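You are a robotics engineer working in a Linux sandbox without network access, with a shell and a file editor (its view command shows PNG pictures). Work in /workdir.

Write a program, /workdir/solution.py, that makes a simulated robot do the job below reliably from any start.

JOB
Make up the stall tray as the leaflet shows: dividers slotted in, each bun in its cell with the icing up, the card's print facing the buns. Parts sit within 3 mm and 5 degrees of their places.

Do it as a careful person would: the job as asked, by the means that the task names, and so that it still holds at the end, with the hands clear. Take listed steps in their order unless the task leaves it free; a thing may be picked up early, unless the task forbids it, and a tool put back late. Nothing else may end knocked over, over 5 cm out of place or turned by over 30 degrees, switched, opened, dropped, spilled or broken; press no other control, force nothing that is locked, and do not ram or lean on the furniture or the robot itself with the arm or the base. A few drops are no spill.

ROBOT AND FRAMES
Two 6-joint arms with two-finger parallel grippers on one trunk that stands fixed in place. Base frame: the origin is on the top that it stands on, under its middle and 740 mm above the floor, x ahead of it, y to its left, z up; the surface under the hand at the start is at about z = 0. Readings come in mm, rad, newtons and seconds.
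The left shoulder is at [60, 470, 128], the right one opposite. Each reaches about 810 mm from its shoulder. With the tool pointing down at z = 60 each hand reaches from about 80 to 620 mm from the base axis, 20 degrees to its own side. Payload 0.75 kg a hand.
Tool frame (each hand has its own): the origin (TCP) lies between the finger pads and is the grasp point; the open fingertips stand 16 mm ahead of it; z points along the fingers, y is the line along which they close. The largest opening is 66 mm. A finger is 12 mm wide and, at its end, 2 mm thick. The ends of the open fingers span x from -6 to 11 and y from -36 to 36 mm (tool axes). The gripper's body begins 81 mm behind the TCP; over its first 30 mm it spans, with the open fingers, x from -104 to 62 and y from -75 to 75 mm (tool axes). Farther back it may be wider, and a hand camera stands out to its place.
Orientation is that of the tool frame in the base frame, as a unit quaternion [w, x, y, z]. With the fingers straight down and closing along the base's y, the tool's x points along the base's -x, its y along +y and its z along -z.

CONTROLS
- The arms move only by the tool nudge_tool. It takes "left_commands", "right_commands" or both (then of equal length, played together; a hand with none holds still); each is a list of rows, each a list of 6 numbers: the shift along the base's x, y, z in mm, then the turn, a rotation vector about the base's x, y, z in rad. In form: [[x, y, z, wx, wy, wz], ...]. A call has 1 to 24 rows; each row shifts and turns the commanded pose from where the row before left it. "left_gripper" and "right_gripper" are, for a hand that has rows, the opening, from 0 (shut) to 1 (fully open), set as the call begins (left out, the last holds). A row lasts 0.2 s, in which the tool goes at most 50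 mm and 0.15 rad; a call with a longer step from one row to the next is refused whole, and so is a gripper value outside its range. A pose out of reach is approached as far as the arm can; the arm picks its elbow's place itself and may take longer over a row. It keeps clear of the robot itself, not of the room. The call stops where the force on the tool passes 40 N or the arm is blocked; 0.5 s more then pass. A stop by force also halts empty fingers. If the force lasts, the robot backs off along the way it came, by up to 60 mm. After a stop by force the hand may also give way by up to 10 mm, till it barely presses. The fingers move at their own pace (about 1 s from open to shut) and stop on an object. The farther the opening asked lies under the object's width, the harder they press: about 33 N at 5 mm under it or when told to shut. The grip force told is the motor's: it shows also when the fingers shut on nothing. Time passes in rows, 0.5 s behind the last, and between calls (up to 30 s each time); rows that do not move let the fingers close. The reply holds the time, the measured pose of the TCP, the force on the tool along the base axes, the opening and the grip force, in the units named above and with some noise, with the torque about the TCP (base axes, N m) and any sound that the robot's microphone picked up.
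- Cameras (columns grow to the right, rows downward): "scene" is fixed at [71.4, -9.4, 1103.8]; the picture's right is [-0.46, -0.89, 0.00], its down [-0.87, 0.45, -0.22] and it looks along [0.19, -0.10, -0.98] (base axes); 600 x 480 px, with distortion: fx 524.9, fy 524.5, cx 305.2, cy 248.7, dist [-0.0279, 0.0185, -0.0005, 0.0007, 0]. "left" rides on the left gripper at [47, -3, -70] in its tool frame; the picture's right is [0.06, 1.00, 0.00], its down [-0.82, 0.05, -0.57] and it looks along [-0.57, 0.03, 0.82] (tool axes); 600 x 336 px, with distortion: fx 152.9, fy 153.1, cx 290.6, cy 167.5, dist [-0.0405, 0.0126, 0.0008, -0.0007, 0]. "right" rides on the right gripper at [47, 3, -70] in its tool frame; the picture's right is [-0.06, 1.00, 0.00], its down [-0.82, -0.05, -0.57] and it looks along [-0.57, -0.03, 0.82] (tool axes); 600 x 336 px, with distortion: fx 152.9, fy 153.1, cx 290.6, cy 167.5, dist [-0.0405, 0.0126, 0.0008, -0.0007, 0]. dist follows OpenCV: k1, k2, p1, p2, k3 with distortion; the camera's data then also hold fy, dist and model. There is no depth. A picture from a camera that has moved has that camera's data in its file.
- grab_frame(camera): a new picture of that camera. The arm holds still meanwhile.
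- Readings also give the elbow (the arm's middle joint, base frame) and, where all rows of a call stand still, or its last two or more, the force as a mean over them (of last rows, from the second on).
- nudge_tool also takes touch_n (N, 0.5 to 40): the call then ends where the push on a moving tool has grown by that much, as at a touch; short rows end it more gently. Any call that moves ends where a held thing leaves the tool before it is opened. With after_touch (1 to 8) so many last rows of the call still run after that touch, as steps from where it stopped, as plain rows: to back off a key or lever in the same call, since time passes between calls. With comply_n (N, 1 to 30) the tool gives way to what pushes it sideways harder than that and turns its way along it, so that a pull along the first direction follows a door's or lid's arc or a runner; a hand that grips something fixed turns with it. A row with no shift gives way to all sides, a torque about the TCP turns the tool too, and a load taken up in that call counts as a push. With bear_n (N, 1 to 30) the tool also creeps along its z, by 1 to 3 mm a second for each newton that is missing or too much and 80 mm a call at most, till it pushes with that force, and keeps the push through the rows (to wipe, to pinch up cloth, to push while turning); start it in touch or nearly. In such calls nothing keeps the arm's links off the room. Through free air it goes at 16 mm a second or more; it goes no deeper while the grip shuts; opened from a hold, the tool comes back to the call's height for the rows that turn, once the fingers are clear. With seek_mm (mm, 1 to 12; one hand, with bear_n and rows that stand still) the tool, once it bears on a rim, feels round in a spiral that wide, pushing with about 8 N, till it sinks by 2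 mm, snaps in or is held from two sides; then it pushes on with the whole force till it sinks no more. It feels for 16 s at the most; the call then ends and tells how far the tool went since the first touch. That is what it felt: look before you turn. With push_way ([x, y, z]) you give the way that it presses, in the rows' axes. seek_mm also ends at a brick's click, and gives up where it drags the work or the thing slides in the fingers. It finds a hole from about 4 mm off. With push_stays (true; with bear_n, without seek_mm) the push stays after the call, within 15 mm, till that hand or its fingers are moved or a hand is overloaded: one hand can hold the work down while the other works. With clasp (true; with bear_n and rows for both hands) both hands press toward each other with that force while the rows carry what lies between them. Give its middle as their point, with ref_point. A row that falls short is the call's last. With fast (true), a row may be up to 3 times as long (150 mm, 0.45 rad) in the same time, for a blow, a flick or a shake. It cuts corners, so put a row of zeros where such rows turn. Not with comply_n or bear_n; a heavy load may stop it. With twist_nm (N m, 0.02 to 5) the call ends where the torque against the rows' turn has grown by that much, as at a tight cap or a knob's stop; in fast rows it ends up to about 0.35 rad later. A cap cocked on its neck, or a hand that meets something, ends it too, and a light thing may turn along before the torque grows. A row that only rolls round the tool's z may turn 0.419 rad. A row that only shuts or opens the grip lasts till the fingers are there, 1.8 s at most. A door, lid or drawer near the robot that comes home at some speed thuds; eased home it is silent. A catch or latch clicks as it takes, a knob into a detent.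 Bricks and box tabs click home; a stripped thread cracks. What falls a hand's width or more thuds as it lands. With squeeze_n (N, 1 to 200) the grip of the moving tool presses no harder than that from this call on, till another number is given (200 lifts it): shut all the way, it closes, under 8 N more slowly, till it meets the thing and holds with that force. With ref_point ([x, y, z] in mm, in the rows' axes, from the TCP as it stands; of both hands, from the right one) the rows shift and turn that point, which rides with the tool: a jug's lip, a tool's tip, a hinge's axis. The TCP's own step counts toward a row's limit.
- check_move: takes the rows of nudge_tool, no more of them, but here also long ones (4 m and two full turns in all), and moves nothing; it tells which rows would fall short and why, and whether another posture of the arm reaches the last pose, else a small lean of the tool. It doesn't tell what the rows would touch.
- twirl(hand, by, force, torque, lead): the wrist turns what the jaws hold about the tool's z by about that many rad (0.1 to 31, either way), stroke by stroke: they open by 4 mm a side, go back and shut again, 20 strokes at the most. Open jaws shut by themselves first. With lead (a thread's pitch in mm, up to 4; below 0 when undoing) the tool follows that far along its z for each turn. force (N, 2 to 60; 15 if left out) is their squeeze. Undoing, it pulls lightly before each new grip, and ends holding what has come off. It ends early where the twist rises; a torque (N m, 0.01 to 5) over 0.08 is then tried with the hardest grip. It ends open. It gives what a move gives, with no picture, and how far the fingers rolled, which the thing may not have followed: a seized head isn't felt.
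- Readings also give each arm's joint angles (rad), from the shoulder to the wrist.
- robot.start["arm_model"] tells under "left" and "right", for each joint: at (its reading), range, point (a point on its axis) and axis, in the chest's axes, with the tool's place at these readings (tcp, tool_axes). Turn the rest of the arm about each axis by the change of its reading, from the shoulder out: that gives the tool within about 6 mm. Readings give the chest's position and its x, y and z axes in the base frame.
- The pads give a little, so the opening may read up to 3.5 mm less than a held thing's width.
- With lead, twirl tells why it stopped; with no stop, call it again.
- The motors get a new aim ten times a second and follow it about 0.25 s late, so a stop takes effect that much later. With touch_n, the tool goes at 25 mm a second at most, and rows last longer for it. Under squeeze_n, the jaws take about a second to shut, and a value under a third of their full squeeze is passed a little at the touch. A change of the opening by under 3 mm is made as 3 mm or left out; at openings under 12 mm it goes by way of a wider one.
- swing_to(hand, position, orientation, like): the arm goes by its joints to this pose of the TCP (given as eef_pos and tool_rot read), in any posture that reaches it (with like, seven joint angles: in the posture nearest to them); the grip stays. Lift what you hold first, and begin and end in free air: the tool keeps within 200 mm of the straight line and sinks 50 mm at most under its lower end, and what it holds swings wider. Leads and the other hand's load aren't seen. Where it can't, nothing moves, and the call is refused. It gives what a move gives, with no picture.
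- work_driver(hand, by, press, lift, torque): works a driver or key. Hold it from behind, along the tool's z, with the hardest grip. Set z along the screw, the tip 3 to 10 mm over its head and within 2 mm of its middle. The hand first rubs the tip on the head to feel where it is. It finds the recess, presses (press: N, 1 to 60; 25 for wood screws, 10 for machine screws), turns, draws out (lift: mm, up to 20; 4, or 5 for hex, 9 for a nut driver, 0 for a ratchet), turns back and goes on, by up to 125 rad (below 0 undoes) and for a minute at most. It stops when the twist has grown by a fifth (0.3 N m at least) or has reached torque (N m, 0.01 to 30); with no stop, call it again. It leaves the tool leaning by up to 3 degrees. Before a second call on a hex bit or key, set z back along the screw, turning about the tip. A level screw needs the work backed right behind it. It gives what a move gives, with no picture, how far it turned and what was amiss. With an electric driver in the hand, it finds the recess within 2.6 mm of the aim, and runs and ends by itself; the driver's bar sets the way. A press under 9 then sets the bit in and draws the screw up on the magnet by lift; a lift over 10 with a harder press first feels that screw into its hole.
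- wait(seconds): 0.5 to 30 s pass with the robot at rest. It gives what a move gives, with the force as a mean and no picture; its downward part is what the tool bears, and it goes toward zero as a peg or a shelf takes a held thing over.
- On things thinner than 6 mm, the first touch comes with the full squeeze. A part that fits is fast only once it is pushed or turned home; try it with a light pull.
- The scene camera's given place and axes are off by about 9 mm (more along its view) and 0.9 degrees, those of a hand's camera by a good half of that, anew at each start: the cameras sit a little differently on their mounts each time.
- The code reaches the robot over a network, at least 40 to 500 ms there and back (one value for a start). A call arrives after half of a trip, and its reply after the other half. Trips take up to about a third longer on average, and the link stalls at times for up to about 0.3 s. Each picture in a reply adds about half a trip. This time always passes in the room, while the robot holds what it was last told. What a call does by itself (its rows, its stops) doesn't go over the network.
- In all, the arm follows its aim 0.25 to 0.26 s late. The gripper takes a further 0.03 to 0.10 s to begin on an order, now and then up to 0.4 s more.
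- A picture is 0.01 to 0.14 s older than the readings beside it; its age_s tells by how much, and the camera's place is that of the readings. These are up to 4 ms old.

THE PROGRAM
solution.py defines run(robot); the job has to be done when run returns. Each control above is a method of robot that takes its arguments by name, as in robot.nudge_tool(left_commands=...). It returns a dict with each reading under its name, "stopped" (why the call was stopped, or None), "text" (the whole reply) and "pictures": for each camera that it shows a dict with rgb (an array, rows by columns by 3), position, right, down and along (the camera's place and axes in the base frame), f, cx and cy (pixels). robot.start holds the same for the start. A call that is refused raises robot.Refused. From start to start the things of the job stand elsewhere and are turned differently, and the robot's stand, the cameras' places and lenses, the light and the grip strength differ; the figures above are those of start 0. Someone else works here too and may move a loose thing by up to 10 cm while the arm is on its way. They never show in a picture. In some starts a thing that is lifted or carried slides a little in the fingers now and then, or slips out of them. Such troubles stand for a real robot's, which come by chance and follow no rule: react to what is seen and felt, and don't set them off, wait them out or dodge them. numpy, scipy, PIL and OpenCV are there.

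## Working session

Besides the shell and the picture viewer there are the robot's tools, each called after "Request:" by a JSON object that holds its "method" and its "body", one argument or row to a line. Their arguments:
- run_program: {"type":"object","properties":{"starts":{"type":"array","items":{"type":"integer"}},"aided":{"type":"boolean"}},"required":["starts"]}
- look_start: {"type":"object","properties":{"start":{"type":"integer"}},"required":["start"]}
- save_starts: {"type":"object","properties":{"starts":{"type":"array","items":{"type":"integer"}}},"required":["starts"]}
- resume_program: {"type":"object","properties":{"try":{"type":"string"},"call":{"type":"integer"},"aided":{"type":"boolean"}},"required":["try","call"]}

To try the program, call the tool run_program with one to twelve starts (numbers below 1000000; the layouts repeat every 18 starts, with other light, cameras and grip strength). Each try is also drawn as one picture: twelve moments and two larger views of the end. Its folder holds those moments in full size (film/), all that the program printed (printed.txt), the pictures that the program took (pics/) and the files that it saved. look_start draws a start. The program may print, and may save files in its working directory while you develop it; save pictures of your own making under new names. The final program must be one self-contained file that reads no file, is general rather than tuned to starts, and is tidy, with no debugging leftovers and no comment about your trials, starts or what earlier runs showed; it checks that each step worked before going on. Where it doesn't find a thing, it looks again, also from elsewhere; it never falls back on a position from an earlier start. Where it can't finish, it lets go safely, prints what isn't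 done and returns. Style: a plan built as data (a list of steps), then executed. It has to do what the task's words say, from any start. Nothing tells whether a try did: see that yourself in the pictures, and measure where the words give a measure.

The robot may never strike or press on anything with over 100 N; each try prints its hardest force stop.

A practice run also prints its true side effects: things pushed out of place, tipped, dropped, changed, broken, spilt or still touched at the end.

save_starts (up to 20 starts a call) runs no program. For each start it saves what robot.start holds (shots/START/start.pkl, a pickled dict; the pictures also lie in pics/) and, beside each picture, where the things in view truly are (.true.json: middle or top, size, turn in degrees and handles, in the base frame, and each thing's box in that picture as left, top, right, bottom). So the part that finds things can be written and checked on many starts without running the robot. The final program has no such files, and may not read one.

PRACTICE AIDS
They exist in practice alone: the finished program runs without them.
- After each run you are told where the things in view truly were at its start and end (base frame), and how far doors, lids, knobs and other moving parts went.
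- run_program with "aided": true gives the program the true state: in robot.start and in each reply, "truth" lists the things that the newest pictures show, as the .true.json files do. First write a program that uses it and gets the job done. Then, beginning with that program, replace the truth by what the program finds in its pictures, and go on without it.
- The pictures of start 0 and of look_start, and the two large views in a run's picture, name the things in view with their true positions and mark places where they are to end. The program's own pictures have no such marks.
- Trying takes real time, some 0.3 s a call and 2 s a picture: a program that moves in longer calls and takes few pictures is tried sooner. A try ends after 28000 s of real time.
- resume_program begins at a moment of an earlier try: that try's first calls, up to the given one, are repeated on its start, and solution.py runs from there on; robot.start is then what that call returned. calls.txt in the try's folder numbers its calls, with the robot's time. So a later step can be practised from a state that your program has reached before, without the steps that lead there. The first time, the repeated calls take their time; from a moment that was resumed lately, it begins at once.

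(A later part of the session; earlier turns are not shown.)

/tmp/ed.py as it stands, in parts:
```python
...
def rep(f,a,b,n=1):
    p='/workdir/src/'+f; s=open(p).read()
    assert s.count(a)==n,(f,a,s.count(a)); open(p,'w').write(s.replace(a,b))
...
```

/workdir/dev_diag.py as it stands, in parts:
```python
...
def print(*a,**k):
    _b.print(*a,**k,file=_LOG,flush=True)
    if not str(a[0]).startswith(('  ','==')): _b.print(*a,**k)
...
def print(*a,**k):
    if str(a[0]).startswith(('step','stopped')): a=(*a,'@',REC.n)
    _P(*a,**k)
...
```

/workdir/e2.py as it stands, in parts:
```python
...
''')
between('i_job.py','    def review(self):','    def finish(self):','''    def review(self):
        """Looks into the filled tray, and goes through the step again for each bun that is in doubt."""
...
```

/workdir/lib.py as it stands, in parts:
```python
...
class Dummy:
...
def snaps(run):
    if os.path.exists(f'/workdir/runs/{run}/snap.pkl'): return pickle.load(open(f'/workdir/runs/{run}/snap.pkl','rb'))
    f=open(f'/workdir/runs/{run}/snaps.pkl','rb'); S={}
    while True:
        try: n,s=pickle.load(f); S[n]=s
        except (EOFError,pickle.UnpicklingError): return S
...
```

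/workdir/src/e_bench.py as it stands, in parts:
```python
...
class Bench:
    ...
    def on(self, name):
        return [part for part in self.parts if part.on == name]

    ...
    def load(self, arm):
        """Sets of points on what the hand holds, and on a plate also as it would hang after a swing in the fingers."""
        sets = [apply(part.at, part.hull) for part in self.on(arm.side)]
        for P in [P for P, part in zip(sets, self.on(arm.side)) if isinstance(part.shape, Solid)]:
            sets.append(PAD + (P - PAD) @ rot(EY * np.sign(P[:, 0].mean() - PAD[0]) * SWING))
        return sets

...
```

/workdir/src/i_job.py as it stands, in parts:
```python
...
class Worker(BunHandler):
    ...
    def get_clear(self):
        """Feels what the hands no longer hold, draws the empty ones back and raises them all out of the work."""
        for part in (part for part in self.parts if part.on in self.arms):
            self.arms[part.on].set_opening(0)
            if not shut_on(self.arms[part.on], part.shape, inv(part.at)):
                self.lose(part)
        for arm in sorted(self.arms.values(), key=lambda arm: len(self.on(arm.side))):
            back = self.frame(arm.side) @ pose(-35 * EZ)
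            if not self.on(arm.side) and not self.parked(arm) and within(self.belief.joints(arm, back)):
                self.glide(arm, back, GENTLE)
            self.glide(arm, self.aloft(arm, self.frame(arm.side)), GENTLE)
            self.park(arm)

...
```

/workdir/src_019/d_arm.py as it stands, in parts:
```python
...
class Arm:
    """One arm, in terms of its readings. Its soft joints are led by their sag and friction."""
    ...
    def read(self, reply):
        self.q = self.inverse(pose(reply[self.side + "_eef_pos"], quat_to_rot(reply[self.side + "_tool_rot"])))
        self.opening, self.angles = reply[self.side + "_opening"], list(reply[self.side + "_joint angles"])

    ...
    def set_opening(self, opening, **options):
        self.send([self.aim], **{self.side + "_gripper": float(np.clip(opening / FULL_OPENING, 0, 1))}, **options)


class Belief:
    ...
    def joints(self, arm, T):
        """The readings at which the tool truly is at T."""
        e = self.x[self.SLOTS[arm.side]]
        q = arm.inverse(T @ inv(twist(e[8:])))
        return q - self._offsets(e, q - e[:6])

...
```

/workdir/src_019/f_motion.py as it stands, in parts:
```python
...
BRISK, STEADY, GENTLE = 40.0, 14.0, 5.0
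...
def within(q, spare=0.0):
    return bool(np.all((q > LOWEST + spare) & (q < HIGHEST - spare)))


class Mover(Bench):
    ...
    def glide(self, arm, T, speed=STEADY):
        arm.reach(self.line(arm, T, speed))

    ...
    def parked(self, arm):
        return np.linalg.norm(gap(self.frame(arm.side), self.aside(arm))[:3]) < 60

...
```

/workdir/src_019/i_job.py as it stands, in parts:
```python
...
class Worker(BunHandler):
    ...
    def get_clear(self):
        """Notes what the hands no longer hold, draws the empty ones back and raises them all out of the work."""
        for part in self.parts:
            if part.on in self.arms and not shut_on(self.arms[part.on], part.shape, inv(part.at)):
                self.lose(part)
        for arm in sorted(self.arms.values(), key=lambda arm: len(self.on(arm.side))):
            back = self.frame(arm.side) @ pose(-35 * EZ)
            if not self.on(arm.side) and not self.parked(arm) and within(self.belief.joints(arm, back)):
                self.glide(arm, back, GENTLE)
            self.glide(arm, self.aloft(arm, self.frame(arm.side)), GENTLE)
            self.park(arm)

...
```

Request:
{"method": "run_program", "body": {
  "starts": [37,38,39,41,43,47,48,49],
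  "aided": true
}}

```text
start 37: the program ran to its end; ended at 1610 s after 674 calls; force stops 0; side effects: bt pink0 on the floor; picture: runs/022_start37/film.png
truly, at the start (base frame, mm): wooden stall tray middle [355.0, 31.0, 14.0], turned 179.0 degrees; long divider middle [301.0, 312.0, 17.0], turned -10.0 degrees; short divider middle [225.0, 285.0, 17.0], turned -10.0 degrees; short divider middle [217.0, 246.0, 17.0], turned -10.0 degrees; short divider middle [210.0, 207.0, 17.0], turned -10.0 degrees; stall card middle [375.0, 218.0, 41.0], turned -10.0 degrees; strawberry bun middle [530.0, -394.0, 19.0], turned 35.0 degrees; vanilla bun middle [208.0, -442.0, 19.0], turned 59.0 degrees; pandan bun middle [391.0, -255.0, 19.0], turned 22.0 degrees; chocolate bun middle [142.0, -205.0, 19.0], turned -80.0 degrees; pandan bun middle [261.0, -228.0, 19.0], turned -125.0 degrees; chocolate bun middle [336.0, -476.0, 19.0], turned -106.0 degrees; strawberry bun middle [357.0, -162.0, 19.0], turned 101.0 degrees; vanilla bun middle [481.0, -301.0, 19.0], turned 95.0 degrees; divider stand middle [290.0, 253.0, 12.0], turned -100.0 degrees; leaflet middle [638.0, -32.0, 133.0], turned -89.0 degrees
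truly, at the end (base frame, mm): wooden stall tray middle [361.0, 32.0, 14.0], turned 179.0 degrees; long divider middle [361.0, 40.0, 17.0], turned -1.0 degrees; short divider middle [289.0, 41.0, 17.0], turned -91.0 degrees; short divider middle [361.0, 40.0, 17.0], turned -92.0 degrees; short divider middle [433.0, 38.0, 17.0], turned -91.0 degrees; stall card middle [359.0, -44.0, 41.0], turned 179.0 degrees; vanilla bun middle [193.0, -432.0, 19.0], turned 25.0 degrees; pandan bun middle [470.0, 74.0, 25.0], turned -91.0 degrees; chocolate bun middle [252.0, 7.0, 25.0], turned -111.0 degrees; pandan bun middle [325.0, 5.0, 25.0], turned -33.0 degrees; chocolate bun middle [398.0, 74.0, 25.0], turned 29.0 degrees; strawberry bun middle [468.0, 2.0, 25.0], turned 101.0 degrees; vanilla bun middle [396.0, 3.0, 25.0], turned 165.0 degrees; rod guide middle [300.0, 470.0, 8.0], turned -90.0 degrees; piston middle [375.0, 475.0, 44.0], turned -90.0 degrees; thumb nut middle [235.0, 555.0, 11.0], turned -90.0 degrees
step 7: the right arm was stopped: stopped in row 6 (right hand): the held thing left the tool; the commanded pose is now the measured one @ 217
step 7: the right arm was stopped: stopped in row 7 (right hand): the held thing left the tool; the commanded pose is now the measured one @ 231
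step 7: the right arm was stopped: stopped in row 4 (right hand): the held thing left the tool; the commanded pose is now the measured one @ 245
step 7: the left arm was stopped: stopped in row 4 (left hand): the held thing left the tool; the commanded pose is now the measured one @ 274
step 8: the right arm was stopped: stopped in row 4 (right hand): the held thing left the tool; the commanded pose is now the measured one @ 309
step 10: the left arm was stopped: stopped in row 6 (left hand): the held thing left the tool; the commanded pose is now the measured one @ 405
step 10: the left arm was stopped: stopped in row 7 (left hand): the held thing left the tool; the commanded pose is now the measured one @ 419
step 10: the left arm was stopped: stopped in row 4 (left hand): the held thing left the tool; the commanded pose is now the measured one @ 434
step 12: the right arm was stopped: stopped in row 5 (right hand): the held thing left the tool; the commanded pose is now the measured one @ 506
step 12: the right arm was stopped: stopped in row 2 (right hand): the held thing left the tool; the commanded pose is now the measured one @ 520
step 12: the right arm was stopped: stopped in row 1 (right hand): the held thing left the tool; the commanded pose is now the measured one @ 537
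step 12: the strawberry bun is not where it was @ 545
step 12: the strawberry bun is not found @ 589
step 12: the strawberry bun is not found @ 630
step 12: the strawberry bun is not found @ 671
stopped: step 12 did not work @ 671
JUDGE False lo0.1 sh0.8 sh0.1 sh0.3 ca0.9 st0.5 va0.6 pa0.6 ch1.2 pa0.3 ch1.4 st160.6 va160.7
not done: strawberry bun (step 12), vanilla bun (step 13)
calls 674 robot time 1609.6 real 1889 cpu 318

start 38: the program ran to its end; ended at 1226 s after 554 calls; force stops 0; side effects: none; picture: runs/022_start38/film.png
truly, at the start (base frame, mm): wooden stall tray middle [330.0, 16.0, 14.0], turned -89.0 degrees; long divider middle [386.0, 347.0, 17.0], turned 3.0 degrees; short divider middle [319.0, 303.0, 17.0], turned 3.0 degrees; short divider middle [321.0, 263.0, 17.0], turned 3.0 degrees; short divider middle [323.0, 223.0, 17.0], turned 3.0 degrees; stall card middle [481.0, 272.0, 41.0], turned 3.0 degrees; strawberry bun middle [528.0, -371.0, 19.0], turned -138.0 degrees; vanilla bun middle [129.0, -38.0, 19.0], turned 132.0 degrees; pandan bun middle [243.0, -257.0, 19.0], turned 97.0 degrees; chocolate bun middle [385.0, -307.0, 19.0], turned 173.0 degrees; pandan bun middle [324.0, -415.0, 19.0], turned -66.0 degrees; chocolate bun middle [195.0, -384.0, 19.0], turned 77.0 degrees; strawberry bun middle [381.0, -221.0, 19.0], turned -154.0 degrees; vanilla bun middle [56.0, -170.0, 19.0], turned -135.0 degrees; leaflet middle [562.0, -45.0, 133.0], turned -89.0 degrees; divider stand middle [390.0, 287.0, 12.0], turned -87.0 degrees
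truly, at the end (base frame, mm): wooden stall tray middle [322.0, 22.0, 14.0], turned -89.0 degrees; long divider middle [314.0, 22.0, 17.0], turned 91.0 degrees; short divider middle [315.0, -50.0, 17.0], turned -179.0 degrees; short divider middle [314.0, 22.0, 17.0], turned -179.0 degrees; short divider middle [312.0, 94.0, 17.0], turned 1.0 degrees; stall card middle [398.0, 23.0, 41.0], turned -89.0 degrees; strawberry bun middle [277.0, -14.0, 25.0], turned -115.0 degrees; vanilla bun middle [349.0, 58.0, 25.0], turned -3.0 degrees; pandan bun middle [350.0, -13.0, 25.0], turned 97.0 degrees; chocolate bun middle [352.0, -84.0, 25.0], turned -173.0 degrees; pandan bun middle [276.0, 128.0, 25.0], turned 175.0 degrees; chocolate bun middle [277.0, 58.0, 25.0], turned -89.0 degrees; strawberry bun middle [348.0, 132.0, 25.0], turned -140.0 degrees; vanilla bun middle [279.0, -86.0, 25.0], turned -179.0 degrees; piston middle [325.0, 525.0, 44.0], turned -90.0 degrees; rod guide middle [250.0, 520.0, 8.0], turned -90.0 degrees
step 2: the short divider has slipped in the fingers @ 50
JUDGE True lo0.1 sh0.8 sh0.1 sh0.3 ca0.6 st1.5 va0.6 pa0.8 ch1.5 pa1.2 ch0.9 st1.8 va1.2
the tray is made up
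calls 554 robot time 1226.3 real 1527 cpu 203

start 39: the program ran to its end; ended at 784 s after 266 calls; force stops 0; side effects: none; picture: runs/022_start39/film.png
truly, at the start (base frame, mm): wooden stall tray middle [425.0, 56.0, 14.0], turned -87.0 degrees; long divider middle [431.0, 418.0, 17.0], turned -8.0 degrees; short divider middle [356.0, 387.0, 17.0], turned -8.0 degrees; short divider middle [351.0, 348.0, 17.0], turned -8.0 degrees; short divider middle [345.0, 308.0, 17.0], turned -8.0 degrees; stall card middle [509.0, 326.0, 41.0], turned -8.0 degrees; strawberry bun middle [436.0, -354.0, 19.0], turned 126.0 degrees; vanilla bun middle [470.0, -217.0, 19.0], turned -61.0 degrees; pandan bun middle [270.0, -292.0, 19.0], turned 151.0 degrees; chocolate bun middle [159.0, 11.0, 19.0], turned -149.0 degrees; pandan bun middle [609.0, -274.0, 19.0], turned 4.0 degrees; chocolate bun middle [401.0, -456.0, 19.0], turned 8.0 degrees; strawberry bun middle [355.0, -176.0, 19.0], turned -172.0 degrees; vanilla bun middle [206.0, -101.0, 19.0], turned -170.0 degrees; divider stand middle [423.0, 358.0, 12.0], turned -98.0 degrees; leaflet middle [636.0, 33.0, 133.0], turned -89.0 degrees
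truly, at the end (base frame, mm): wooden stall tray middle [420.0, 55.0, 14.0], turned -86.0 degrees; long divider middle [413.0, 55.0, 17.0], turned 94.0 degrees; short divider middle [419.0, -17.0, 17.0], turned 4.0 degrees; short divider middle [413.0, 55.0, 17.0], turned 4.0 degrees; short divider middle [408.0, 127.0, 17.0], turned 4.0 degrees; stall card middle [496.0, 61.0, 41.0], turned -86.0 degrees; strawberry bun middle [436.0, -354.0, 19.0], turned 126.0 degrees; vanilla bun middle [470.0, -217.0, 19.0], turned -61.0 degrees; pandan bun middle [270.0, -292.0, 19.0], turned 151.0 degrees; chocolate bun middle [159.0, 11.0, 19.0], turned -149.0 degrees; pandan bun middle [609.0, -274.0, 19.0], turned 4.0 degrees; chocolate bun middle [401.0, -456.0, 19.0], turned 8.0 degrees; strawberry bun middle [113.0, -233.0, 19.0], turned 93.0 degrees; vanilla bun middle [206.0, -101.0, 19.0], turned -170.0 degrees; rod guide middle [300.0, 570.0, 8.0], turned -90.0 degrees; piston middle [375.0, 575.0, 44.0], turned -90.0 degrees
step 6: the right arm was stopped: stopped in row 5 (right hand): the held thing left the tool; the commanded pose is now the measured one @ 166
step 6: the right arm was stopped: stopped in row 4 (right hand): the held thing left the tool; the commanded pose is now the measured one @ 180
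step 6: the right arm was stopped: stopped in row 1 (right hand): the held thing left the tool; the commanded pose is now the measured one @ 194
step 6: the right arm was stopped: stopped in row 10 (right hand): the held thing left the tool; the commanded pose is now the measured one @ 214
step 6: the right arm was stopped: stopped in row 1 (right hand): the held thing left the tool; the commanded pose is now the measured one @ 232
step 6: the strawberry bun is not where it was @ 239
step 6: the right arm was stopped: stopped in row 1 (right hand): the held thing left the tool; the commanded pose is now the measured one @ 252
stopped: step 6 did not work @ 252
JUDGE False lo1.1 sh1.2 sh1.1 sh2.0 ca1.0 st515.2 va308.1 pa335.0 ch302.9 pa462.3 ch228.0 st364.1 va183.0
not done: strawberry bun (step 6), vanilla bun (step 7), pandan bun (step 8), chocolate bun (step 9), pandan bun (step 10), chocolate bun (step 11), strawberry bun (step 12), vanilla bun (step 13)
calls 266 robot time 783.2 real 1003 cpu 154

start 41: the program ran to its end; ended at 946 s after 408 calls; force stops 0; side effects: none; picture: runs/022_start41/film.png
truly, at the start (base frame, mm): wooden stall tray middle [263.0, 45.0, 14.0], turned 179.0 degrees; long divider middle [487.0, 365.0, 17.0], turned 4.0 degrees; short divider middle [421.0, 319.0, 17.0], turned 4.0 degrees; short divider middle [424.0, 279.0, 17.0], turned 4.0 degrees; short divider middle [427.0, 239.0, 17.0], turned 4.0 degrees; stall card middle [583.0, 292.0, 41.0], turned 4.0 degrees; strawberry bun middle [441.0, -255.0, 19.0], turned 63.0 degrees; vanilla bun middle [505.0, -384.0, 19.0], turned -173.0 degrees; pandan bun middle [223.0, -145.0, 19.0], turned -60.0 degrees; chocolate bun middle [460.0, -104.0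, 19.0], turned -111.0 degrees; pandan bun middle [520.0, -494.0, 19.0], turned -95.0 degrees; chocolate bun middle [261.0, -420.0, 19.0], turned 148.0 degrees; strawberry bun middle [350.0, -398.0, 19.0], turned 102.0 degrees; vanilla bun middle [264.0, -271.0, 19.0], turned 118.0 degrees; divider stand middle [492.0, 305.0, 12.0], turned -86.0 degrees; leaflet middle [626.0, -40.0, 133.0], turned -91.0 degrees
truly, at the end (base frame, mm): wooden stall tray middle [277.0, 49.0, 14.0], turned 178.0 degrees; long divider middle [278.0, 57.0, 17.0], turned -2.0 degrees; short divider middle [206.0, 60.0, 17.0], turned -92.0 degrees; short divider middle [277.0, 57.0, 17.0], turned -92.0 degrees; short divider middle [350.0, 53.0, 17.0], turned -92.0 degrees; stall card middle [274.0, -26.0, 41.0], turned 178.0 degrees; strawberry bun middle [384.0, 16.0, 25.0], turned 78.0 degrees; vanilla bun middle [172.0, 97.0, 25.0], turned -143.0 degrees; pandan bun middle [241.0, 23.0, 25.0], turned 16.0 degrees; chocolate bun middle [169.0, 26.0, 25.0], turned -142.0 degrees; pandan bun middle [386.0, 89.0, 25.0], turned -50.0 degrees; chocolate bun middle [317.0, 92.0, 25.0], turned 177.0 degrees; strawberry bun middle [244.0, 93.0, 25.0], turned 132.0 degrees; vanilla bun middle [312.0, 18.0, 25.0], turned -141.0 degrees; rod guide middle [300.0, 520.0, 8.0], turned -90.0 degrees; piston middle [375.0, 525.0, 44.0], turned -90.0 degrees
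step 7: the right arm was stopped: stopped in row 3 (right hand): the held thing left the tool; the commanded pose is now the measured one @ 178
step 7: the right arm was stopped: stopped in row 2 (right hand): the held thing left the tool; the commanded pose is now the measured one @ 192
step 7: the right arm was stopped: stopped in row 4 (right hand): the held thing left the tool; the commanded pose is now the measured one @ 210
step 11: the right arm was stopped: stopped in row 5 (right hand): the held thing left the tool; the commanded pose is now the measured one @ 310
JUDGE True lo0.7 sh1.7 sh0.3/1 sh0.8 ca0.6 st1.2 va1.8 pa1.2 ch1.5 pa0.5 ch2.5 st1.9 va1.4
the tray is made up
calls 408 robot time 946.0 real 1180 cpu 155

start 43: the program ran to its end; ended at 967 s after 414 calls; force stops 0; side effects: bt green1 is still touched; picture: runs/022_start43/film.png
truly, at the start (base frame, mm): wooden stall tray middle [412.0, 57.0, 14.0], turned -90.0 degrees; long divider middle [346.0, 424.0, 17.0], turned 6.0 degrees; short divider middle [280.0, 377.0, 17.0], turned 6.0 degrees; short divider middle [284.0, 338.0, 17.0], turned 6.0 degrees; short divider middle [289.0, 298.0, 17.0], turned 6.0 degrees; stall card middle [444.0, 354.0, 41.0], turned 6.0 degrees; strawberry bun middle [510.0, -427.0, 19.0], turned -68.0 degrees; vanilla bun middle [515.0, -299.0, 19.0], turned 51.0 degrees; pandan bun middle [110.0, -200.0, 19.0], turned -56.0 degrees; chocolate bun middle [282.0, -206.0, 19.0], turned 94.0 degrees; pandan bun middle [367.0, -184.0, 19.0], turned 63.0 degrees; chocolate bun middle [467.0, -208.0, 19.0], turned 178.0 degrees; strawberry bun middle [209.0, 114.0, 19.0], turned 173.0 degrees; vanilla bun middle [231.0, 28.0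, 19.0], turned -30.0 degrees; leaflet middle [631.0, 49.0, 133.0], turned -88.0 degrees; divider stand middle [352.0, 365.0, 12.0], turned -84.0 degrees
truly, at the end (base frame, mm): wooden stall tray middle [407.0, 73.0, 14.0], turned -88.0 degrees; long divider middle [399.0, 72.0, 17.0], turned 92.0 degrees; short divider middle [402.0, 1.0, 17.0], turned 2.0 degrees; short divider middle [399.0, 72.0, 17.0], turned 2.0 degrees; short divider middle [397.0, 144.0, 17.0], turned 2.0 degrees; stall card middle [482.0, 75.0, 41.0], turned -88.0 degrees; strawberry bun middle [510.0, -427.0, 19.0], turned -68.0 degrees; vanilla bun middle [515.0, -299.0, 19.0], turned 51.0 degrees; pandan bun middle [110.0, -200.0, 19.0], turned -56.0 degrees; chocolate bun middle [282.0, -206.0, 19.0], turned 94.0 degrees; pandan bun middle [242.0, -470.0, 284.0], turned 0.0 degrees; chocolate bun middle [467.0, -208.0, 19.0], turned 178.0 degrees; strawberry bun middle [432.0, 182.0, 25.0], turned -156.0 degrees; vanilla bun middle [434.0, 110.0, 25.0], turned -112.0 degrees; rod guide middle [300.0, 570.0, 8.0], turned -90.0 degrees; piston middle [375.0, 575.0, 44.0], turned -90.0 degrees
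step 5: the card does not sit in its slots @ 142
step 7: the left arm was stopped: stopped in row 5 (left hand): the held thing left the tool; the commanded pose is now the measured one @ 211
step 7: the left arm was stopped: stopped in row 1 (left hand): the held thing left the tool; the commanded pose is now the measured one @ 225
step 7: the left arm was stopped: stopped in row 5 (left hand): the held thing left the tool; the commanded pose is now the measured one @ 243
step 7: the left arm was stopped: stopped in row 4 (left hand): the held thing left the tool; the commanded pose is now the measured one @ 261
step 7: the left arm was stopped: stopped in row 3 (left hand): the held thing left the tool; the commanded pose is now the measured one @ 276
step 8: the right arm was stopped: stopped in row 3 (right hand): the held thing left the tool; the commanded pose is now the measured one @ 317
step 8: the right arm was stopped: stopped in row 4 (right hand): the held thing left the tool; the commanded pose is now the measured one @ 337
step 8: the pandan bun or its neighbour has been moved @ 346
step 8: the right arm was stopped: stopped in row 6 (right hand): the held thing left the tool; the commanded pose is now the measured one @ 360
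step 8: the right arm was stopped: stopped in row 3 (right hand): the held thing left the tool; the commanded pose is now the measured one @ 378
step 8: the right arm was stopped: stopped in row 5 (right hand): the held thing left the tool; the commanded pose is now the measured one @ 396
step 8: the right arm was stopped: stopped in row 1 (right hand): the held thing left the tool; the commanded pose is now the measured one @ 409
stopped: step 8 did not work @ 409
JUDGE False lo0.7 sh0.8 sh0.7 sh0.5 ca0.8 st0.8 va0.3 pa403.9 ch176.4 pa454.0 ch323.5 st161.4 va161.2
not done: pandan bun (step 8), chocolate bun (step 9), pandan bun (step 10), chocolate bun (step 11), strawberry bun (step 12), vanilla bun (step 13)
calls 414 robot time 967.4 real 1198 cpu 149

start 47: the program ran to its end; ended at 1125 s after 443 calls; force stops 0; side effects: none; picture: runs/022_start47/film.png
truly, at the start (base frame, mm): wooden stall tray middle [427.0, 40.0, 14.0], turned -92.0 degrees; long divider middle [371.0, 374.0, 17.0], turned -1.0 degrees; short divider middle [300.0, 336.0, 17.0], turned -1.0 degrees; short divider middle [299.0, 296.0, 17.0], turned -1.0 degrees; short divider middle [299.0, 256.0, 17.0], turned -1.0 degrees; stall card middle [459.0, 292.0, 41.0], turned -1.0 degrees; strawberry bun middle [74.0, -156.0, 19.0], turned 86.0 degrees; vanilla bun middle [253.0, 148.0, 19.0], turned -138.0 degrees; pandan bun middle [423.0, -247.0, 19.0], turned 32.0 degrees; chocolate bun middle [622.0, -262.0, 19.0], turned 99.0 degrees; pandan bun middle [455.0, -162.0, 19.0], turned 180.0 degrees; chocolate bun middle [85.0, -274.0, 19.0], turned 118.0 degrees; strawberry bun middle [163.0, -11.0, 19.0], turned 115.0 degrees; vanilla bun middle [474.0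, -336.0, 19.0], turned 161.0 degrees; divider stand middle [370.0, 314.0, 12.0], turned -91.0 degrees; leaflet middle [648.0, 34.0, 133.0], turned -91.0 degrees
truly, at the end (base frame, mm): wooden stall tray middle [427.0, 38.0, 14.0], turned -91.0 degrees; long divider middle [420.0, 38.0, 17.0], turned 89.0 degrees; short divider middle [418.0, -34.0, 17.0], turned -1.0 degrees; short divider middle [419.0, 38.0, 17.0], turned 179.0 degrees; short divider middle [421.0, 110.0, 17.0], turned 179.0 degrees; stall card middle [503.0, 35.0, 41.0], turned -91.0 degrees; strawberry bun middle [74.0, -156.0, 19.0], turned 86.0 degrees; vanilla bun middle [456.0, 74.0, 25.0], turned 101.0 degrees; pandan bun middle [423.0, -247.0, 19.0], turned 32.0 degrees; chocolate bun middle [622.0, -262.0, 19.0], turned 99.0 degrees; pandan bun middle [197.0, -481.0, 19.0], turned 141.0 degrees; chocolate bun middle [85.0, -274.0, 19.0], turned 118.0 degrees; strawberry bun middle [457.0, 146.0, 25.0], turned 44.0 degrees; vanilla bun middle [474.0, -336.0, 19.0], turned 161.0 degrees; rod guide middle [300.0, 570.0, 8.0], turned -90.0 degrees; piston middle [375.0, 575.0, 44.0], turned -90.0 degrees
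step 2: the short divider has slipped in the fingers @ 48
step 3: the short divider has slipped in the fingers @ 93
step 4: the short divider has slipped in the fingers @ 135
step 6: the left arm was stopped: stopped in row 3 (left hand): the held thing left the tool; the commanded pose is now the measured one @ 208
step 6: the left arm was stopped: stopped in row 1 (left hand): the held thing left the tool; the commanded pose is now the measured one @ 221
step 6: the strawberry bun is not where it was @ 229
step 7: the left arm was stopped: stopped in row 2 (left hand): the held thing left the tool; the commanded pose is now the measured one @ 267
step 7: the left arm was stopped: stopped in row 6 (left hand): the held thing left the tool; the commanded pose is now the measured one @ 285
step 7: the left arm was stopped: stopped in row 3 (left hand): the held thing left the tool; the commanded pose is now the measured one @ 299
step 7: the left arm was stopped: stopped in row 5 (left hand): the held thing left the tool; the commanded pose is now the measured one @ 317
step 7: the left arm was stopped: stopped in row 3 (left hand): the held thing left the tool; the commanded pose is now the measured one @ 332
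step 7: the left arm was stopped: stopped in row 12 (left hand): the held thing left the tool; the commanded pose is now the measured one @ 337
step 8: the right arm was stopped: stopped in row 2 (right hand): the held thing left the tool; the commanded pose is now the measured one @ 377
step 8: the right arm was stopped: stopped in row 1 (right hand): the held thing left the tool; the commanded pose is now the measured one @ 394
step 8: the pandan bun is not where it was @ 401
step 8: the right arm was stopped: right hand out of reach, approached as far as the arm can @ 409
step 8: the right arm was stopped: right hand out of reach, approached as far as the arm can @ 417
step 8: the right arm was stopped: right hand out of reach, approached as far as the arm can @ 428
step 8: the right arm was stopped: right hand out of reach, approached as far as the arm can @ 437
stopped: step 8 did not work @ 437
JUDGE False lo1.0 sh0.8 sh0.1 sh0.3 ca1.8 st0.5 va0.6 pa250.6 ch255.4 pa395.6 ch412.6 st161.5 va161.6
not done: pandan bun (step 8), chocolate bun (step 9), pandan bun (step 10), chocolate bun (step 11), strawberry bun (step 12), vanilla bun (step 13)
calls 443 robot time 1125.2 real 1308 cpu 174

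start 48: the program ran to its end; ended at 710 s after 242 calls; force stops 0; side effects: none; picture: runs/022_start48/film.png
truly, at the start (base frame, mm): wooden stall tray middle [400.0, 73.0, 14.0], turned -88.0 degrees; long divider middle [392.0, 428.0, 17.0], turned -13.0 degrees; short divider middle [315.0, 404.0, 17.0], turned -13.0 degrees; short divider middle [306.0, 365.0, 17.0], turned -13.0 degrees; short divider middle [297.0, 326.0, 17.0], turned -13.0 degrees; stall card middle [462.0, 330.0, 41.0], turned -13.0 degrees; strawberry bun middle [428.0, -462.0, 19.0], turned 19.0 degrees; vanilla bun middle [509.0, -392.0, 19.0], turned -4.0 degrees; pandan bun middle [281.0, -338.0, 19.0], turned 58.0 degrees; chocolate bun middle [119.0, -47.0, 19.0], turned -171.0 degrees; pandan bun middle [291.0, -149.0, 19.0], turned 109.0 degrees; chocolate bun middle [441.0, -172.0, 19.0], turned 93.0 degrees; strawberry bun middle [246.0, 114.0, 19.0], turned 131.0 degrees; vanilla bun middle [391.0, -305.0, 19.0], turned -82.0 degrees; divider stand middle [379.0, 369.0, 12.0], turned -103.0 degrees; leaflet middle [639.0, 20.0, 133.0], turned -90.0 degrees
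truly, at the end (base frame, mm): wooden stall tray middle [404.0, 71.0, 14.0], turned -87.0 degrees; long divider middle [396.0, 70.0, 17.0], turned 93.0 degrees; short divider middle [399.0, -2.0, 17.0], turned 3.0 degrees; short divider middle [396.0, 70.0, 17.0], turned 3.0 degrees; short divider middle [393.0, 142.0, 17.0], turned 3.0 degrees; stall card middle [479.0, 74.0, 41.0], turned -87.0 degrees; strawberry bun middle [428.0, -462.0, 19.0], turned 19.0 degrees; vanilla bun middle [509.0, -392.0, 19.0], turned -4.0 degrees; pandan bun middle [281.0, -338.0, 19.0], turned 58.0 degrees; chocolate bun middle [119.0, -47.0, 19.0], turned -171.0 degrees; pandan bun middle [291.0, -149.0, 19.0], turned 109.0 degrees; chocolate bun middle [441.0, -172.0, 19.0], turned 93.0 degrees; strawberry bun middle [239.0, 596.0, 19.0], turned 73.0 degrees; vanilla bun middle [391.0, -305.0, 19.0], turned -82.0 degrees; rod guide middle [300.0, 570.0, 8.0], turned -90.0 degrees; piston middle [375.0, 575.0, 44.0], turned -90.0 degrees
step 6: the left arm was stopped: stopped in row 5 (left hand): the held thing left the tool; the commanded pose is now the measured one @ 145
step 6: the left arm was stopped: stopped in row 1 (left hand): the held thing left the tool; the commanded pose is now the measured one @ 159
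step 6: the left arm was stopped: stopped in row 2 (left hand): the held thing left the tool; the commanded pose is now the measured one @ 177
step 6: the left arm was stopped: stopped in row 1 (left hand): the held thing left the tool; the commanded pose is now the measured one @ 195
step 6: the left arm was stopped: stopped in row 1 (left hand): the held thing left the tool; the commanded pose is now the measured one @ 213
step 6: the left arm was stopped: stopped in row 1 (left hand): the held thing left the tool; the commanded pose is now the measured one @ 230
step 6: the strawberry bun is not where it was @ 237
stopped: step 6 did not work @ 237
JUDGE False lo0.6 sh0.9 sh0.6 sh1.0 ca1.0 st456.0/180 va415.3 pa234.2 ch136.8 pa331.7 ch283.3 st499.2 va267.1
not done: strawberry bun (step 6), vanilla bun (step 7), pandan bun (step 8), chocolate bun (step 9), pandan bun (step 10), chocolate bun (step 11), strawberry bun (step 12), vanilla bun (step 13)
calls 242 robot time 709.0 real 871 cpu 124

start 49: the program ran to its end; ended at 898 s after 367 calls; force stops 0; side effects: none; picture: runs/022_start49/film.png
truly, at the start (base frame, mm): wooden stall tray middle [406.0, 35.0, 14.0], turned 87.0 degrees; long divider middle [343.0, 414.0, 17.0], turned -6.0 degrees; short divider middle [269.0, 381.0, 17.0], turned -6.0 degrees; short divider middle [265.0, 342.0, 17.0], turned -6.0 degrees; short divider middle [261.0, 302.0, 17.0], turned -6.0 degrees; stall card middle [424.0, 325.0, 41.0], turned -6.0 degrees; strawberry bun middle [408.0, -423.0, 19.0], turned -48.0 degrees; vanilla bun middle [578.0, -227.0, 19.0], turned 118.0 degrees; pandan bun middle [275.0, -178.0, 19.0], turned 77.0 degrees; chocolate bun middle [170.0, 166.0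, 19.0], turned -50.0 degrees; pandan bun middle [446.0, -317.0, 19.0], turned -87.0 degrees; chocolate bun middle [168.0, -255.0, 19.0], turned -108.0 degrees; strawberry bun middle [238.0, 28.0, 19.0], turned 140.0 degrees; vanilla bun middle [390.0, -227.0, 19.0], turned 75.0 degrees; divider stand middle [336.0, 354.0, 12.0], turned -96.0 degrees; leaflet middle [644.0, 59.0, 133.0], turned -91.0 degrees
truly, at the end (base frame, mm): wooden stall tray middle [403.0, 35.0, 14.0], turned 88.0 degrees; long divider middle [412.0, 35.0, 17.0], turned 88.0 degrees; short divider middle [414.0, 107.0, 17.0], turned -2.0 degrees; short divider middle [412.0, 35.0, 17.0], turned -2.0 degrees; short divider middle [408.0, -37.0, 17.0], turned -3.0 degrees; stall card middle [328.0, 39.0, 41.0], turned 88.0 degrees; strawberry bun middle [408.0, -423.0, 19.0], turned -48.0 degrees; vanilla bun middle [578.0, -227.0, 19.0], turned 118.0 degrees; pandan bun middle [376.0, 72.0, 25.0], turned -120.0 degrees; chocolate bun middle [164.0, 127.0, 19.0], turned -47.0 degrees; pandan bun middle [446.0, -317.0, 19.0], turned -87.0 degrees; chocolate bun middle [168.0, -255.0, 19.0], turned -108.0 degrees; strawberry bun middle [370.0, -73.0, 25.0], turned 111.0 degrees; vanilla bun middle [373.0, 0.0, 25.0], turned 155.0 degrees; rod guide middle [300.0, 570.0, 8.0], turned -90.0 degrees; piston middle [375.0, 575.0, 44.0], turned -90.0 degrees
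step 7: the right arm was stopped: stopped in row 3 (right hand): the held thing left the tool; the commanded pose is now the measured one @ 177
step 9: the left arm was stopped: stopped in row 5 (left hand): the held thing left the tool; the commanded pose is now the measured one @ 268
step 9: the left arm was stopped: stopped in row 1 (left hand): the held thing left the tool; the commanded pose is now the measured one @ 282
step 9: the left arm was stopped: stopped in row 6 (left hand): the held thing left the tool; the commanded pose is now the measured one @ 300
step 9: the left arm was stopped: stopped in row 4 (left hand): the held thing left the tool; the commanded pose is now the measured one @ 314
step 9: the left arm was stopped: stopped in row 5 (left hand): the held thing left the tool; the commanded pose is now the measured one @ 328
step 9: the left arm was stopped: stopped in row 6 (left hand): the held thing left the tool; the commanded pose is now the measured one @ 347
step 9: the left arm was stopped: stopped in row 3 (left hand): the held thing left the tool; the commanded pose is now the measured one @ 361
stopped: step 9 did not work @ 361
JUDGE False lo1.0 sh0.5 sh1.0/1 sh0.6 ca1.4 st1.6 va0.8 pa0.3 ch215.5 pa161.2 ch310.1 st162.5 va161.4
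not done: chocolate bun (step 9), pandan bun (step 10), chocolate bun (step 11), strawberry bun (step 12), vanilla bun (step 13)
calls 367 robot time 897.7 real 1050 cpu 118
```

```bash
cd /workdir && cat > t81.py <<'E'
import pickle,sys,glob,numpy as np
np.set_printoptions(precision=0,suppress=True)
run,a,b=sys.argv[1],int(sys.argv[2]),int(sys.argv[3])
f=open(f'/workdir/runs/{run}/log.pkl','rb'); n=-1
while n<b:
    m,k,r=pickle.load(f); n+=1
    if n<a: continue
    s='left' if 'left_commands' in k or k.get('hand')=='left' or k.get('camera')=='left' else 'right'
    t=r.get('truth'); t=t.get('things',t) if isinstance(t,dict) else t
    if 'time' in r and s+'_eef_pos' in r: p=np.array(r[s+'_eef_pos']); print(n,m[:5],s[0],len(k.get(s+'_commands',[])),{x[-7:]:round(v,2) for x,v in k.items() if 'grip' in x or 'squ' in x},p,r[s+'_opening'],r[s+'_gripper_force'],(r['stopped'] or '')[:18],end=' ')
    else: print(n,m[:5],k.get('camera'),end=' ')
    print([(x['name'][:4],x['centre'],x['tilt']) for x in t or [] if 'bun' in x['name'] and (x['centre'][2]>27 or x['tilt'])] if m=='grab_frame' else '')
E
python3 t81.py 022_start48 141 162; python3 t81.py 022_start48 226 242
```

```text
141 grab_ left []
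142 nudge l 13 {} [251. 116.  24.] 66.0 0.0  
143 nudge l 1 {'gripper': 0.73, 'ueeze_n': 4.0} [250. 115.  24.] 50.6 7.7  
144 nudge l 9 {} [251. 115.  66.] 48.7 0.0 stopped in row 5 ( 
145 swing l 0 {} [251. 115.  66.] 48.7 0.1  
146 nudge l 1 {'gripper': 0.0} [252. 115.  66.] 0.0 0.0  
147 nudge l 13 {} [253. 113. 102.] 0.0 0.1  
148 nudge l 8 {} [253. 114. 102.] 0.0 0.0  
149 nudge l 17 {} [244. 470. 289.] 0.0 0.1  
150 nudge r 8 {} [ 256. -472.  290.] 66.0 0.2  
151 grab_ scene []
152 nudge l 18 {'gripper': 1.0} [242. 112.  82.] 66.0 0.1  
153 grab_ left []
154 nudge l 8 {} [242. 111.  56.] 66.0 0.2  
155 grab_ left []
156 nudge l 13 {} [242. 113.  23.] 66.0 0.1  
157 nudge l 1 {'gripper': 0.73, 'ueeze_n': 4.0} [242. 113.  24.] 49.0 4.6  
158 nudge l 9 {} [242. 114.  23.] 47.4 2.8 stopped in row 1 ( 
159 swing l 0 {} [241. 114.  24.] 47.3 2.8  
160 nudge l 1 {'gripper': 0.0} [241. 114.  24.] 47.3 2.3  
161 nudge r 8 {} [ 257. -472.  289.] 66.0 0.1  
162 nudge l 18 {} [240. 115.  82.] 47.3 2.2  
226 nudge l 8 {} [153. 290.  56.] 63.7 0.1  
227 grab_ left []
228 nudge l 13 {} [154. 291.  23.] 63.7 0.2  
229 nudge l 1 {'gripper': 0.73, 'ueeze_n': 4.0} [154. 291.  23.] 49.3 1.4 stopped in row 1 ( 
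230 swing l 0 {} [154. 291.  23.] 48.1 6.5  
231 nudge l 13 {} [154. 290.  58.] 48.6 2.1  
232 nudge l 9 {} [154. 291.  74.] 48.6 1.2  
233 nudge l 14 {} [246. 470. 288.] 48.6 1.8  
234 nudge r 8 {} [ 257. -471.  290.] 66.0 0.1  
235 grab_ scene [('stra', [240.0, 471.0, 281.0], 1)]
236 nudge l 18 {'gripper': 1.0} [152. 291.  79.] 65.6 0.1  
237 grab_ left [('stra', [239.0, 596.0, 19.0], 180)]
238 nudge l 13 {} [152. 292. 114.] 65.6 0.0  
239 nudge l 8 {} [152. 291. 115.] 65.6 0.1  
240 nudge l 16 {} [245. 470. 288.] 65.6 0.0  
241 nudge r 8 {} [ 257. -471.  290.] 66.0 0.1  
242 grab_ scene [('stra', [239.0, 596.0, 19.0], 180)]
```

```bash
cd /workdir && python3 t81.py 022_start37 533 546; echo; python3 t81.py 022_start43 404 414; echo;  python3 t81.py 022_start47 390 412; grep -A12 "@ 394" runs/022_start47/diag.txt | cut -c1-150
```

```text
533 nudge r 8 {} [ 293. -297.   57.] 64.4 0.1  
534 grab_ right []
535 nudge r 13 {} [ 292. -298.   26.] 64.4 0.1  
536 nudge r 1 {'gripper': 0.73, 'ueeze_n': 4.0} [ 292. -298.   26.] 47.2 1.4 stopped in row 1 ( 
537 swing r 0 {} [ 291. -298.   26.] 49.1 2.4 stopped (right han 
538 nudge l 8 {} [252. 468. 289.] 63.5 0.1  
539 nudge r 13 {} [ 300. -290.   58.] 49.1 2.1  
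540 nudge r 10 {} [ 299. -290.   77.] 49.1 2.2  
541 nudge r 14 {} [ 243. -475.  291.] 49.1 2.6  
542 grab_ scene [('stra', [238.0, -473.0, 285.0], 20)]
543 nudge r 17 {'gripper': 1.0} [ 257. -399.  248.] 66.1 0.1  
544 nudge r 17 {'gripper': 1.0} [ 279. -307.   76.] 66.1 0.2  
545 grab_ right [('stra', [414.0, -558.0, -719.0], 149)]
546 nudge l 8 {} [251. 469. 288.] 63.5 0.0  

404 grab_ right []
405 nudge r 8 {} [ 347. -386.   57.] 66.0 0.1  
406 grab_ right []
407 nudge r 13 {} [ 348. -388.   25.] 66.0 0.2  
408 nudge r 1 {'gripper': 0.73, 'ueeze_n': 4.0} [ 349. -388.   26.] 48.2 2.0 stopped in row 1 ( 
409 swing r 0 {} [ 349. -388.   26.] 48.2 2.0  
410 nudge l 8 {} [251. 466. 297.] 64.0 0.1  
411 nudge r 13 {} [ 338. -382.   58.] 48.2 1.6  
412 nudge r 10 {} [ 338. -383.   78.] 48.2 1.9  
413 nudge r 13 {} [ 247. -472.  289.] 48.2 2.5  
414 grab_ scene [('pand', [242.0, -470.0, 284.0], 20)]

390 nudge r 8 {} [ 255. -297.   55.] 63.7 0.0  
391 grab_ right []
392 nudge r 13 {} [ 254. -298.   23.] 63.7 0.1  
393 nudge r 1 {'gripper': 0.73, 'ueeze_n': 4.0} [ 255. -298.   23.] 48.6 1.0 stopped in row 1 ( 
394 swing r 0 {} [ 255. -298.   23.] 48.9 2.3  
395 nudge l 8 {} [246. 473. 291.] 64.0 0.1  
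396 nudge r 13 {} [ 248. -307.   54.] 48.9 2.5  
397 nudge r 10 {} [ 248. -308.   73.] 48.9 3.1  
398 nudge r 13 {} [ 249. -473.  286.] 48.9 2.6  
399 grab_ scene [('pand', [245.0, -472.0, 282.0], 20)]
400 nudge r 16 {'gripper': 1.0} [ 255. -297.   79.] 66.0 0.1  
401 grab_ right []
402 nudge l 8 {} [246. 473. 292.] 64.0 0.1  
403 nudge r 13 {} [ 250. -309.  112.] 66.0 0.0  
404 nudge r 8 {} [ 250. -308.  112.] 66.0 0.1  
405 nudge r 15 {} [ 250. -471.  288.] 66.0 0.1  
406 grab_ scene []
407 nudge r 15 {'gripper': 1.0} [ 253. -482.  210.] 66.0 0.1  
408 nudge r 14 {'gripper': 1.0} [ 205. -483.   89.] 66.0 0.1  
409 swing r 0 {} [ 205. -483.   88.] 66.0 0.1  
410 nudge l 8 {} [245. 473. 293.] 64.0 0.0  
411 nudge r 13 {} [ 217. -496.  119.] 66.0 0.0  
412 nudge r 8 {} [ 218. -496.  119.] 66.0 0.1  
step 8: the right arm was stopped: stopped in row 1 (right hand): the held thing left the tool; the commanded pose is now the measured one @ 394
  == 399 stock pandan bun table [ 258.13 -295.39   19.19]
  !! call 400 None ["right joints allow a turn about the tool's z of: [3.491, -2.443]", 'heard: thud']
     401 spot pandan bun None
step 8: the pandan bun is not where it was @ 401
  == 406 stock pandan bun table [ 202.54 -479.14   19.  ]
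step 8: the right arm was stopped: right hand out of reach, approached as far as the arm can @ 409
  == 414 stock pandan bun table [ 202.61 -478.99   19.  ]
step 8: the right arm was stopped: right hand out of reach, approached as far as the arm can @ 417
  == 423 stock pandan bun table [ 202.55 -479.17   19.  ]
     426 spot pandan bun table [-2.79 -0.32  0.31]
step 8: the right arm was stopped: right hand out of reach, approached as far as the arm can @ 428
  == 434 stock pandan bun table [ 202.79 -478.91   19.  ]
```

```bash
cd /workdir && cp src_019/h_buns.py src/h_buns.py && cp src_019/i_job.py src/i_job.py && python3 - <<'E'
from ed import *
rep('i_job.py','''        """Notes what the hands no longer hold, draws the empty ones back and raises them all out of the work."""''','''        """Notes what the hands no longer hold, frees the empty ones and raises them all out of the work."""''')
rep('i_job.py','''            if not self.on(arm.side) and not self.parked(arm) and within(self.belief.joints(arm, back)):
                self.glide(arm, back, GENTLE)
''','''            if not self.on(arm.side) and not self.parked(arm):
                arm.set_opening(arm.opening + 10)
                if within(self.belief.joints(arm, back)):
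                    self.glide(arm, back, GENTLE)
''')
E
python3 - <<'E'
from lib import *
L=load('022_start47'); S=snaps('022_start47')
a=Arm(Dummy(L[0][2]),'right')
for n in (408,416,427,436):
    m,k,r=L[n]; print(n,[l for l in r['text'].split('\n') if 'reach' in l or 'joint ang' in l and 'right' in l or 'right_eef' in l or 'right_tool' in l])
    a.read(r); print('   q',a.q, 'rows',len(k['right_commands']))
print(L[0][2]['arm_model']['right']['range'])
# which radii were reached elsewhere
import glob
for run in ('019_start42','019_start46'):
    L=load(run); a=Arm(Dummy(L[0][2]),'right'); o=[]
    for n,(m,k,r) in enumerate(L):
        if 'time' in r and 'right_commands' in k:
            a.read(r); p=np.array(r['right_eef_pos']); d=np.hypot(*(p-a.shoulder)[:2])
            if d<180 and p[2]<100: print(run,n,round(d),p[2],a.q)
E
```

```text
408 ['right_eef_pos: [205.3, -483.2, 89.1]', 'right_tool_rot: [-0.078, 0.889, -0.385, -0.236]', 'right_joint angles: [-0.342, -0.251, 0.0, 2.423, 0.183, 1.445, -2.735]', "right hand out of reach, approached as far as the arm can: row 10 (row 10: the arm would meet the robot's body; short by 5.0 mm and 0.017 rad)"]
   q [-0.34 -0.25  2.42  0.18  1.45 -2.73] rows 14
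416 ['right_eef_pos: [205.3, -482.8, 88.4]', 'right_tool_rot: [-0.08, 0.887, -0.386, -0.242]', 'right_joint angles: [-0.344, -0.243, 0.0, 2.421, 0.187, 1.447, -2.733]', "right hand out of reach, approached as far as the arm can: row 10 (row 10: the arm would meet the robot's body; short by 4.0 mm and 0.017 rad)"]
   q [-0.34 -0.24  2.42  0.19  1.45 -2.73] rows 14
427 ['right_eef_pos: [199.2, -482.7, 77.7]', 'right_tool_rot: [-0.053, 0.924, -0.277, -0.257]', 'right_joint angles: [-0.26, -0.199, 0.0, 2.429, 0.119, 1.429, -2.868]', "right hand out of reach, approached as far as the arm can: row 2 (row 2: the arm would meet the robot's body; short by 8.0 mm and 0.0 rad)"]
   q [-0.26 -0.2   2.43  0.12  1.43 -2.87] rows 8
436 ['right_eef_pos: [205.4, -482.9, 92.4]', 'right_tool_rot: [-0.076, 0.892, -0.378, -0.235]', 'right_joint angles: [-0.333, -0.26, 0.0, 2.416, 0.178, 1.457, -2.737]', "right hand out of reach, approached as far as the arm can: row 10 (row 10: the arm would meet the robot's body; short by 9.0 mm and 0.035 rad)"]
   q [-0.33 -0.26  2.42  0.18  1.46 -2.74] rows 14
[[-3.05433, 3.05433], [-1.81514, 1.22173], [0.0, 0.0], [0.03491, 3.10669], [-3.05433, 3.05433], [-1.8326, 2.19911], [-3.05433, 3.05433]]
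019_start42 318 165 84.1 [ 0.12 -0.55  2.57 -0.04  1.12 -0.12]
019_start42 320 164 56.9 [ 0.12 -0.49  2.64 -0.04  0.99 -0.12]
019_start42 322 164 23.7 [ 0.12 -0.37  2.7  -0.04  0.82 -0.11]
019_start42 323 164 23.9 [ 0.13 -0.37  2.7  -0.04  0.82 -0.11]
019_start42 324 165 69.2 [ 0.13 -0.51  2.6  -0.04  1.05 -0.1 ]
019_start46 389 167 85.0 [ 0.13 -0.54  2.56 -0.07  1.12  0.02]
019_start46 391 171 57.0 [ 0.05 -0.44  2.61 -0.06  0.99 -0.06]
019_start46 393 171 25.8 [ 0.05 -0.34  2.67 -0.06  0.84 -0.05]
019_start46 394 171 25.9 [ 0.06 -0.34  2.67 -0.06  0.84 -0.04]
019_start46 395 171 72.1 [ 0.06 -0.48  2.57 -0.06  1.07 -0.05]
019_start46 431 158 84.9 [-0.98 -0.28  2.42  0.01  1.36  0.19]
019_start46 433 171 56.9 [-1.   -0.16  2.42  0.01  1.25  0.17]
019_start46 435 170 23.3 [-1.   -0.07  2.47  0.01  1.1   0.16]
019_start46 436 171 23.6 [-1.   -0.07  2.47  0.01  1.11  0.16]
019_start46 437 174 72.0 [-1.   -0.2   2.39  0.01  1.31  0.17]
```

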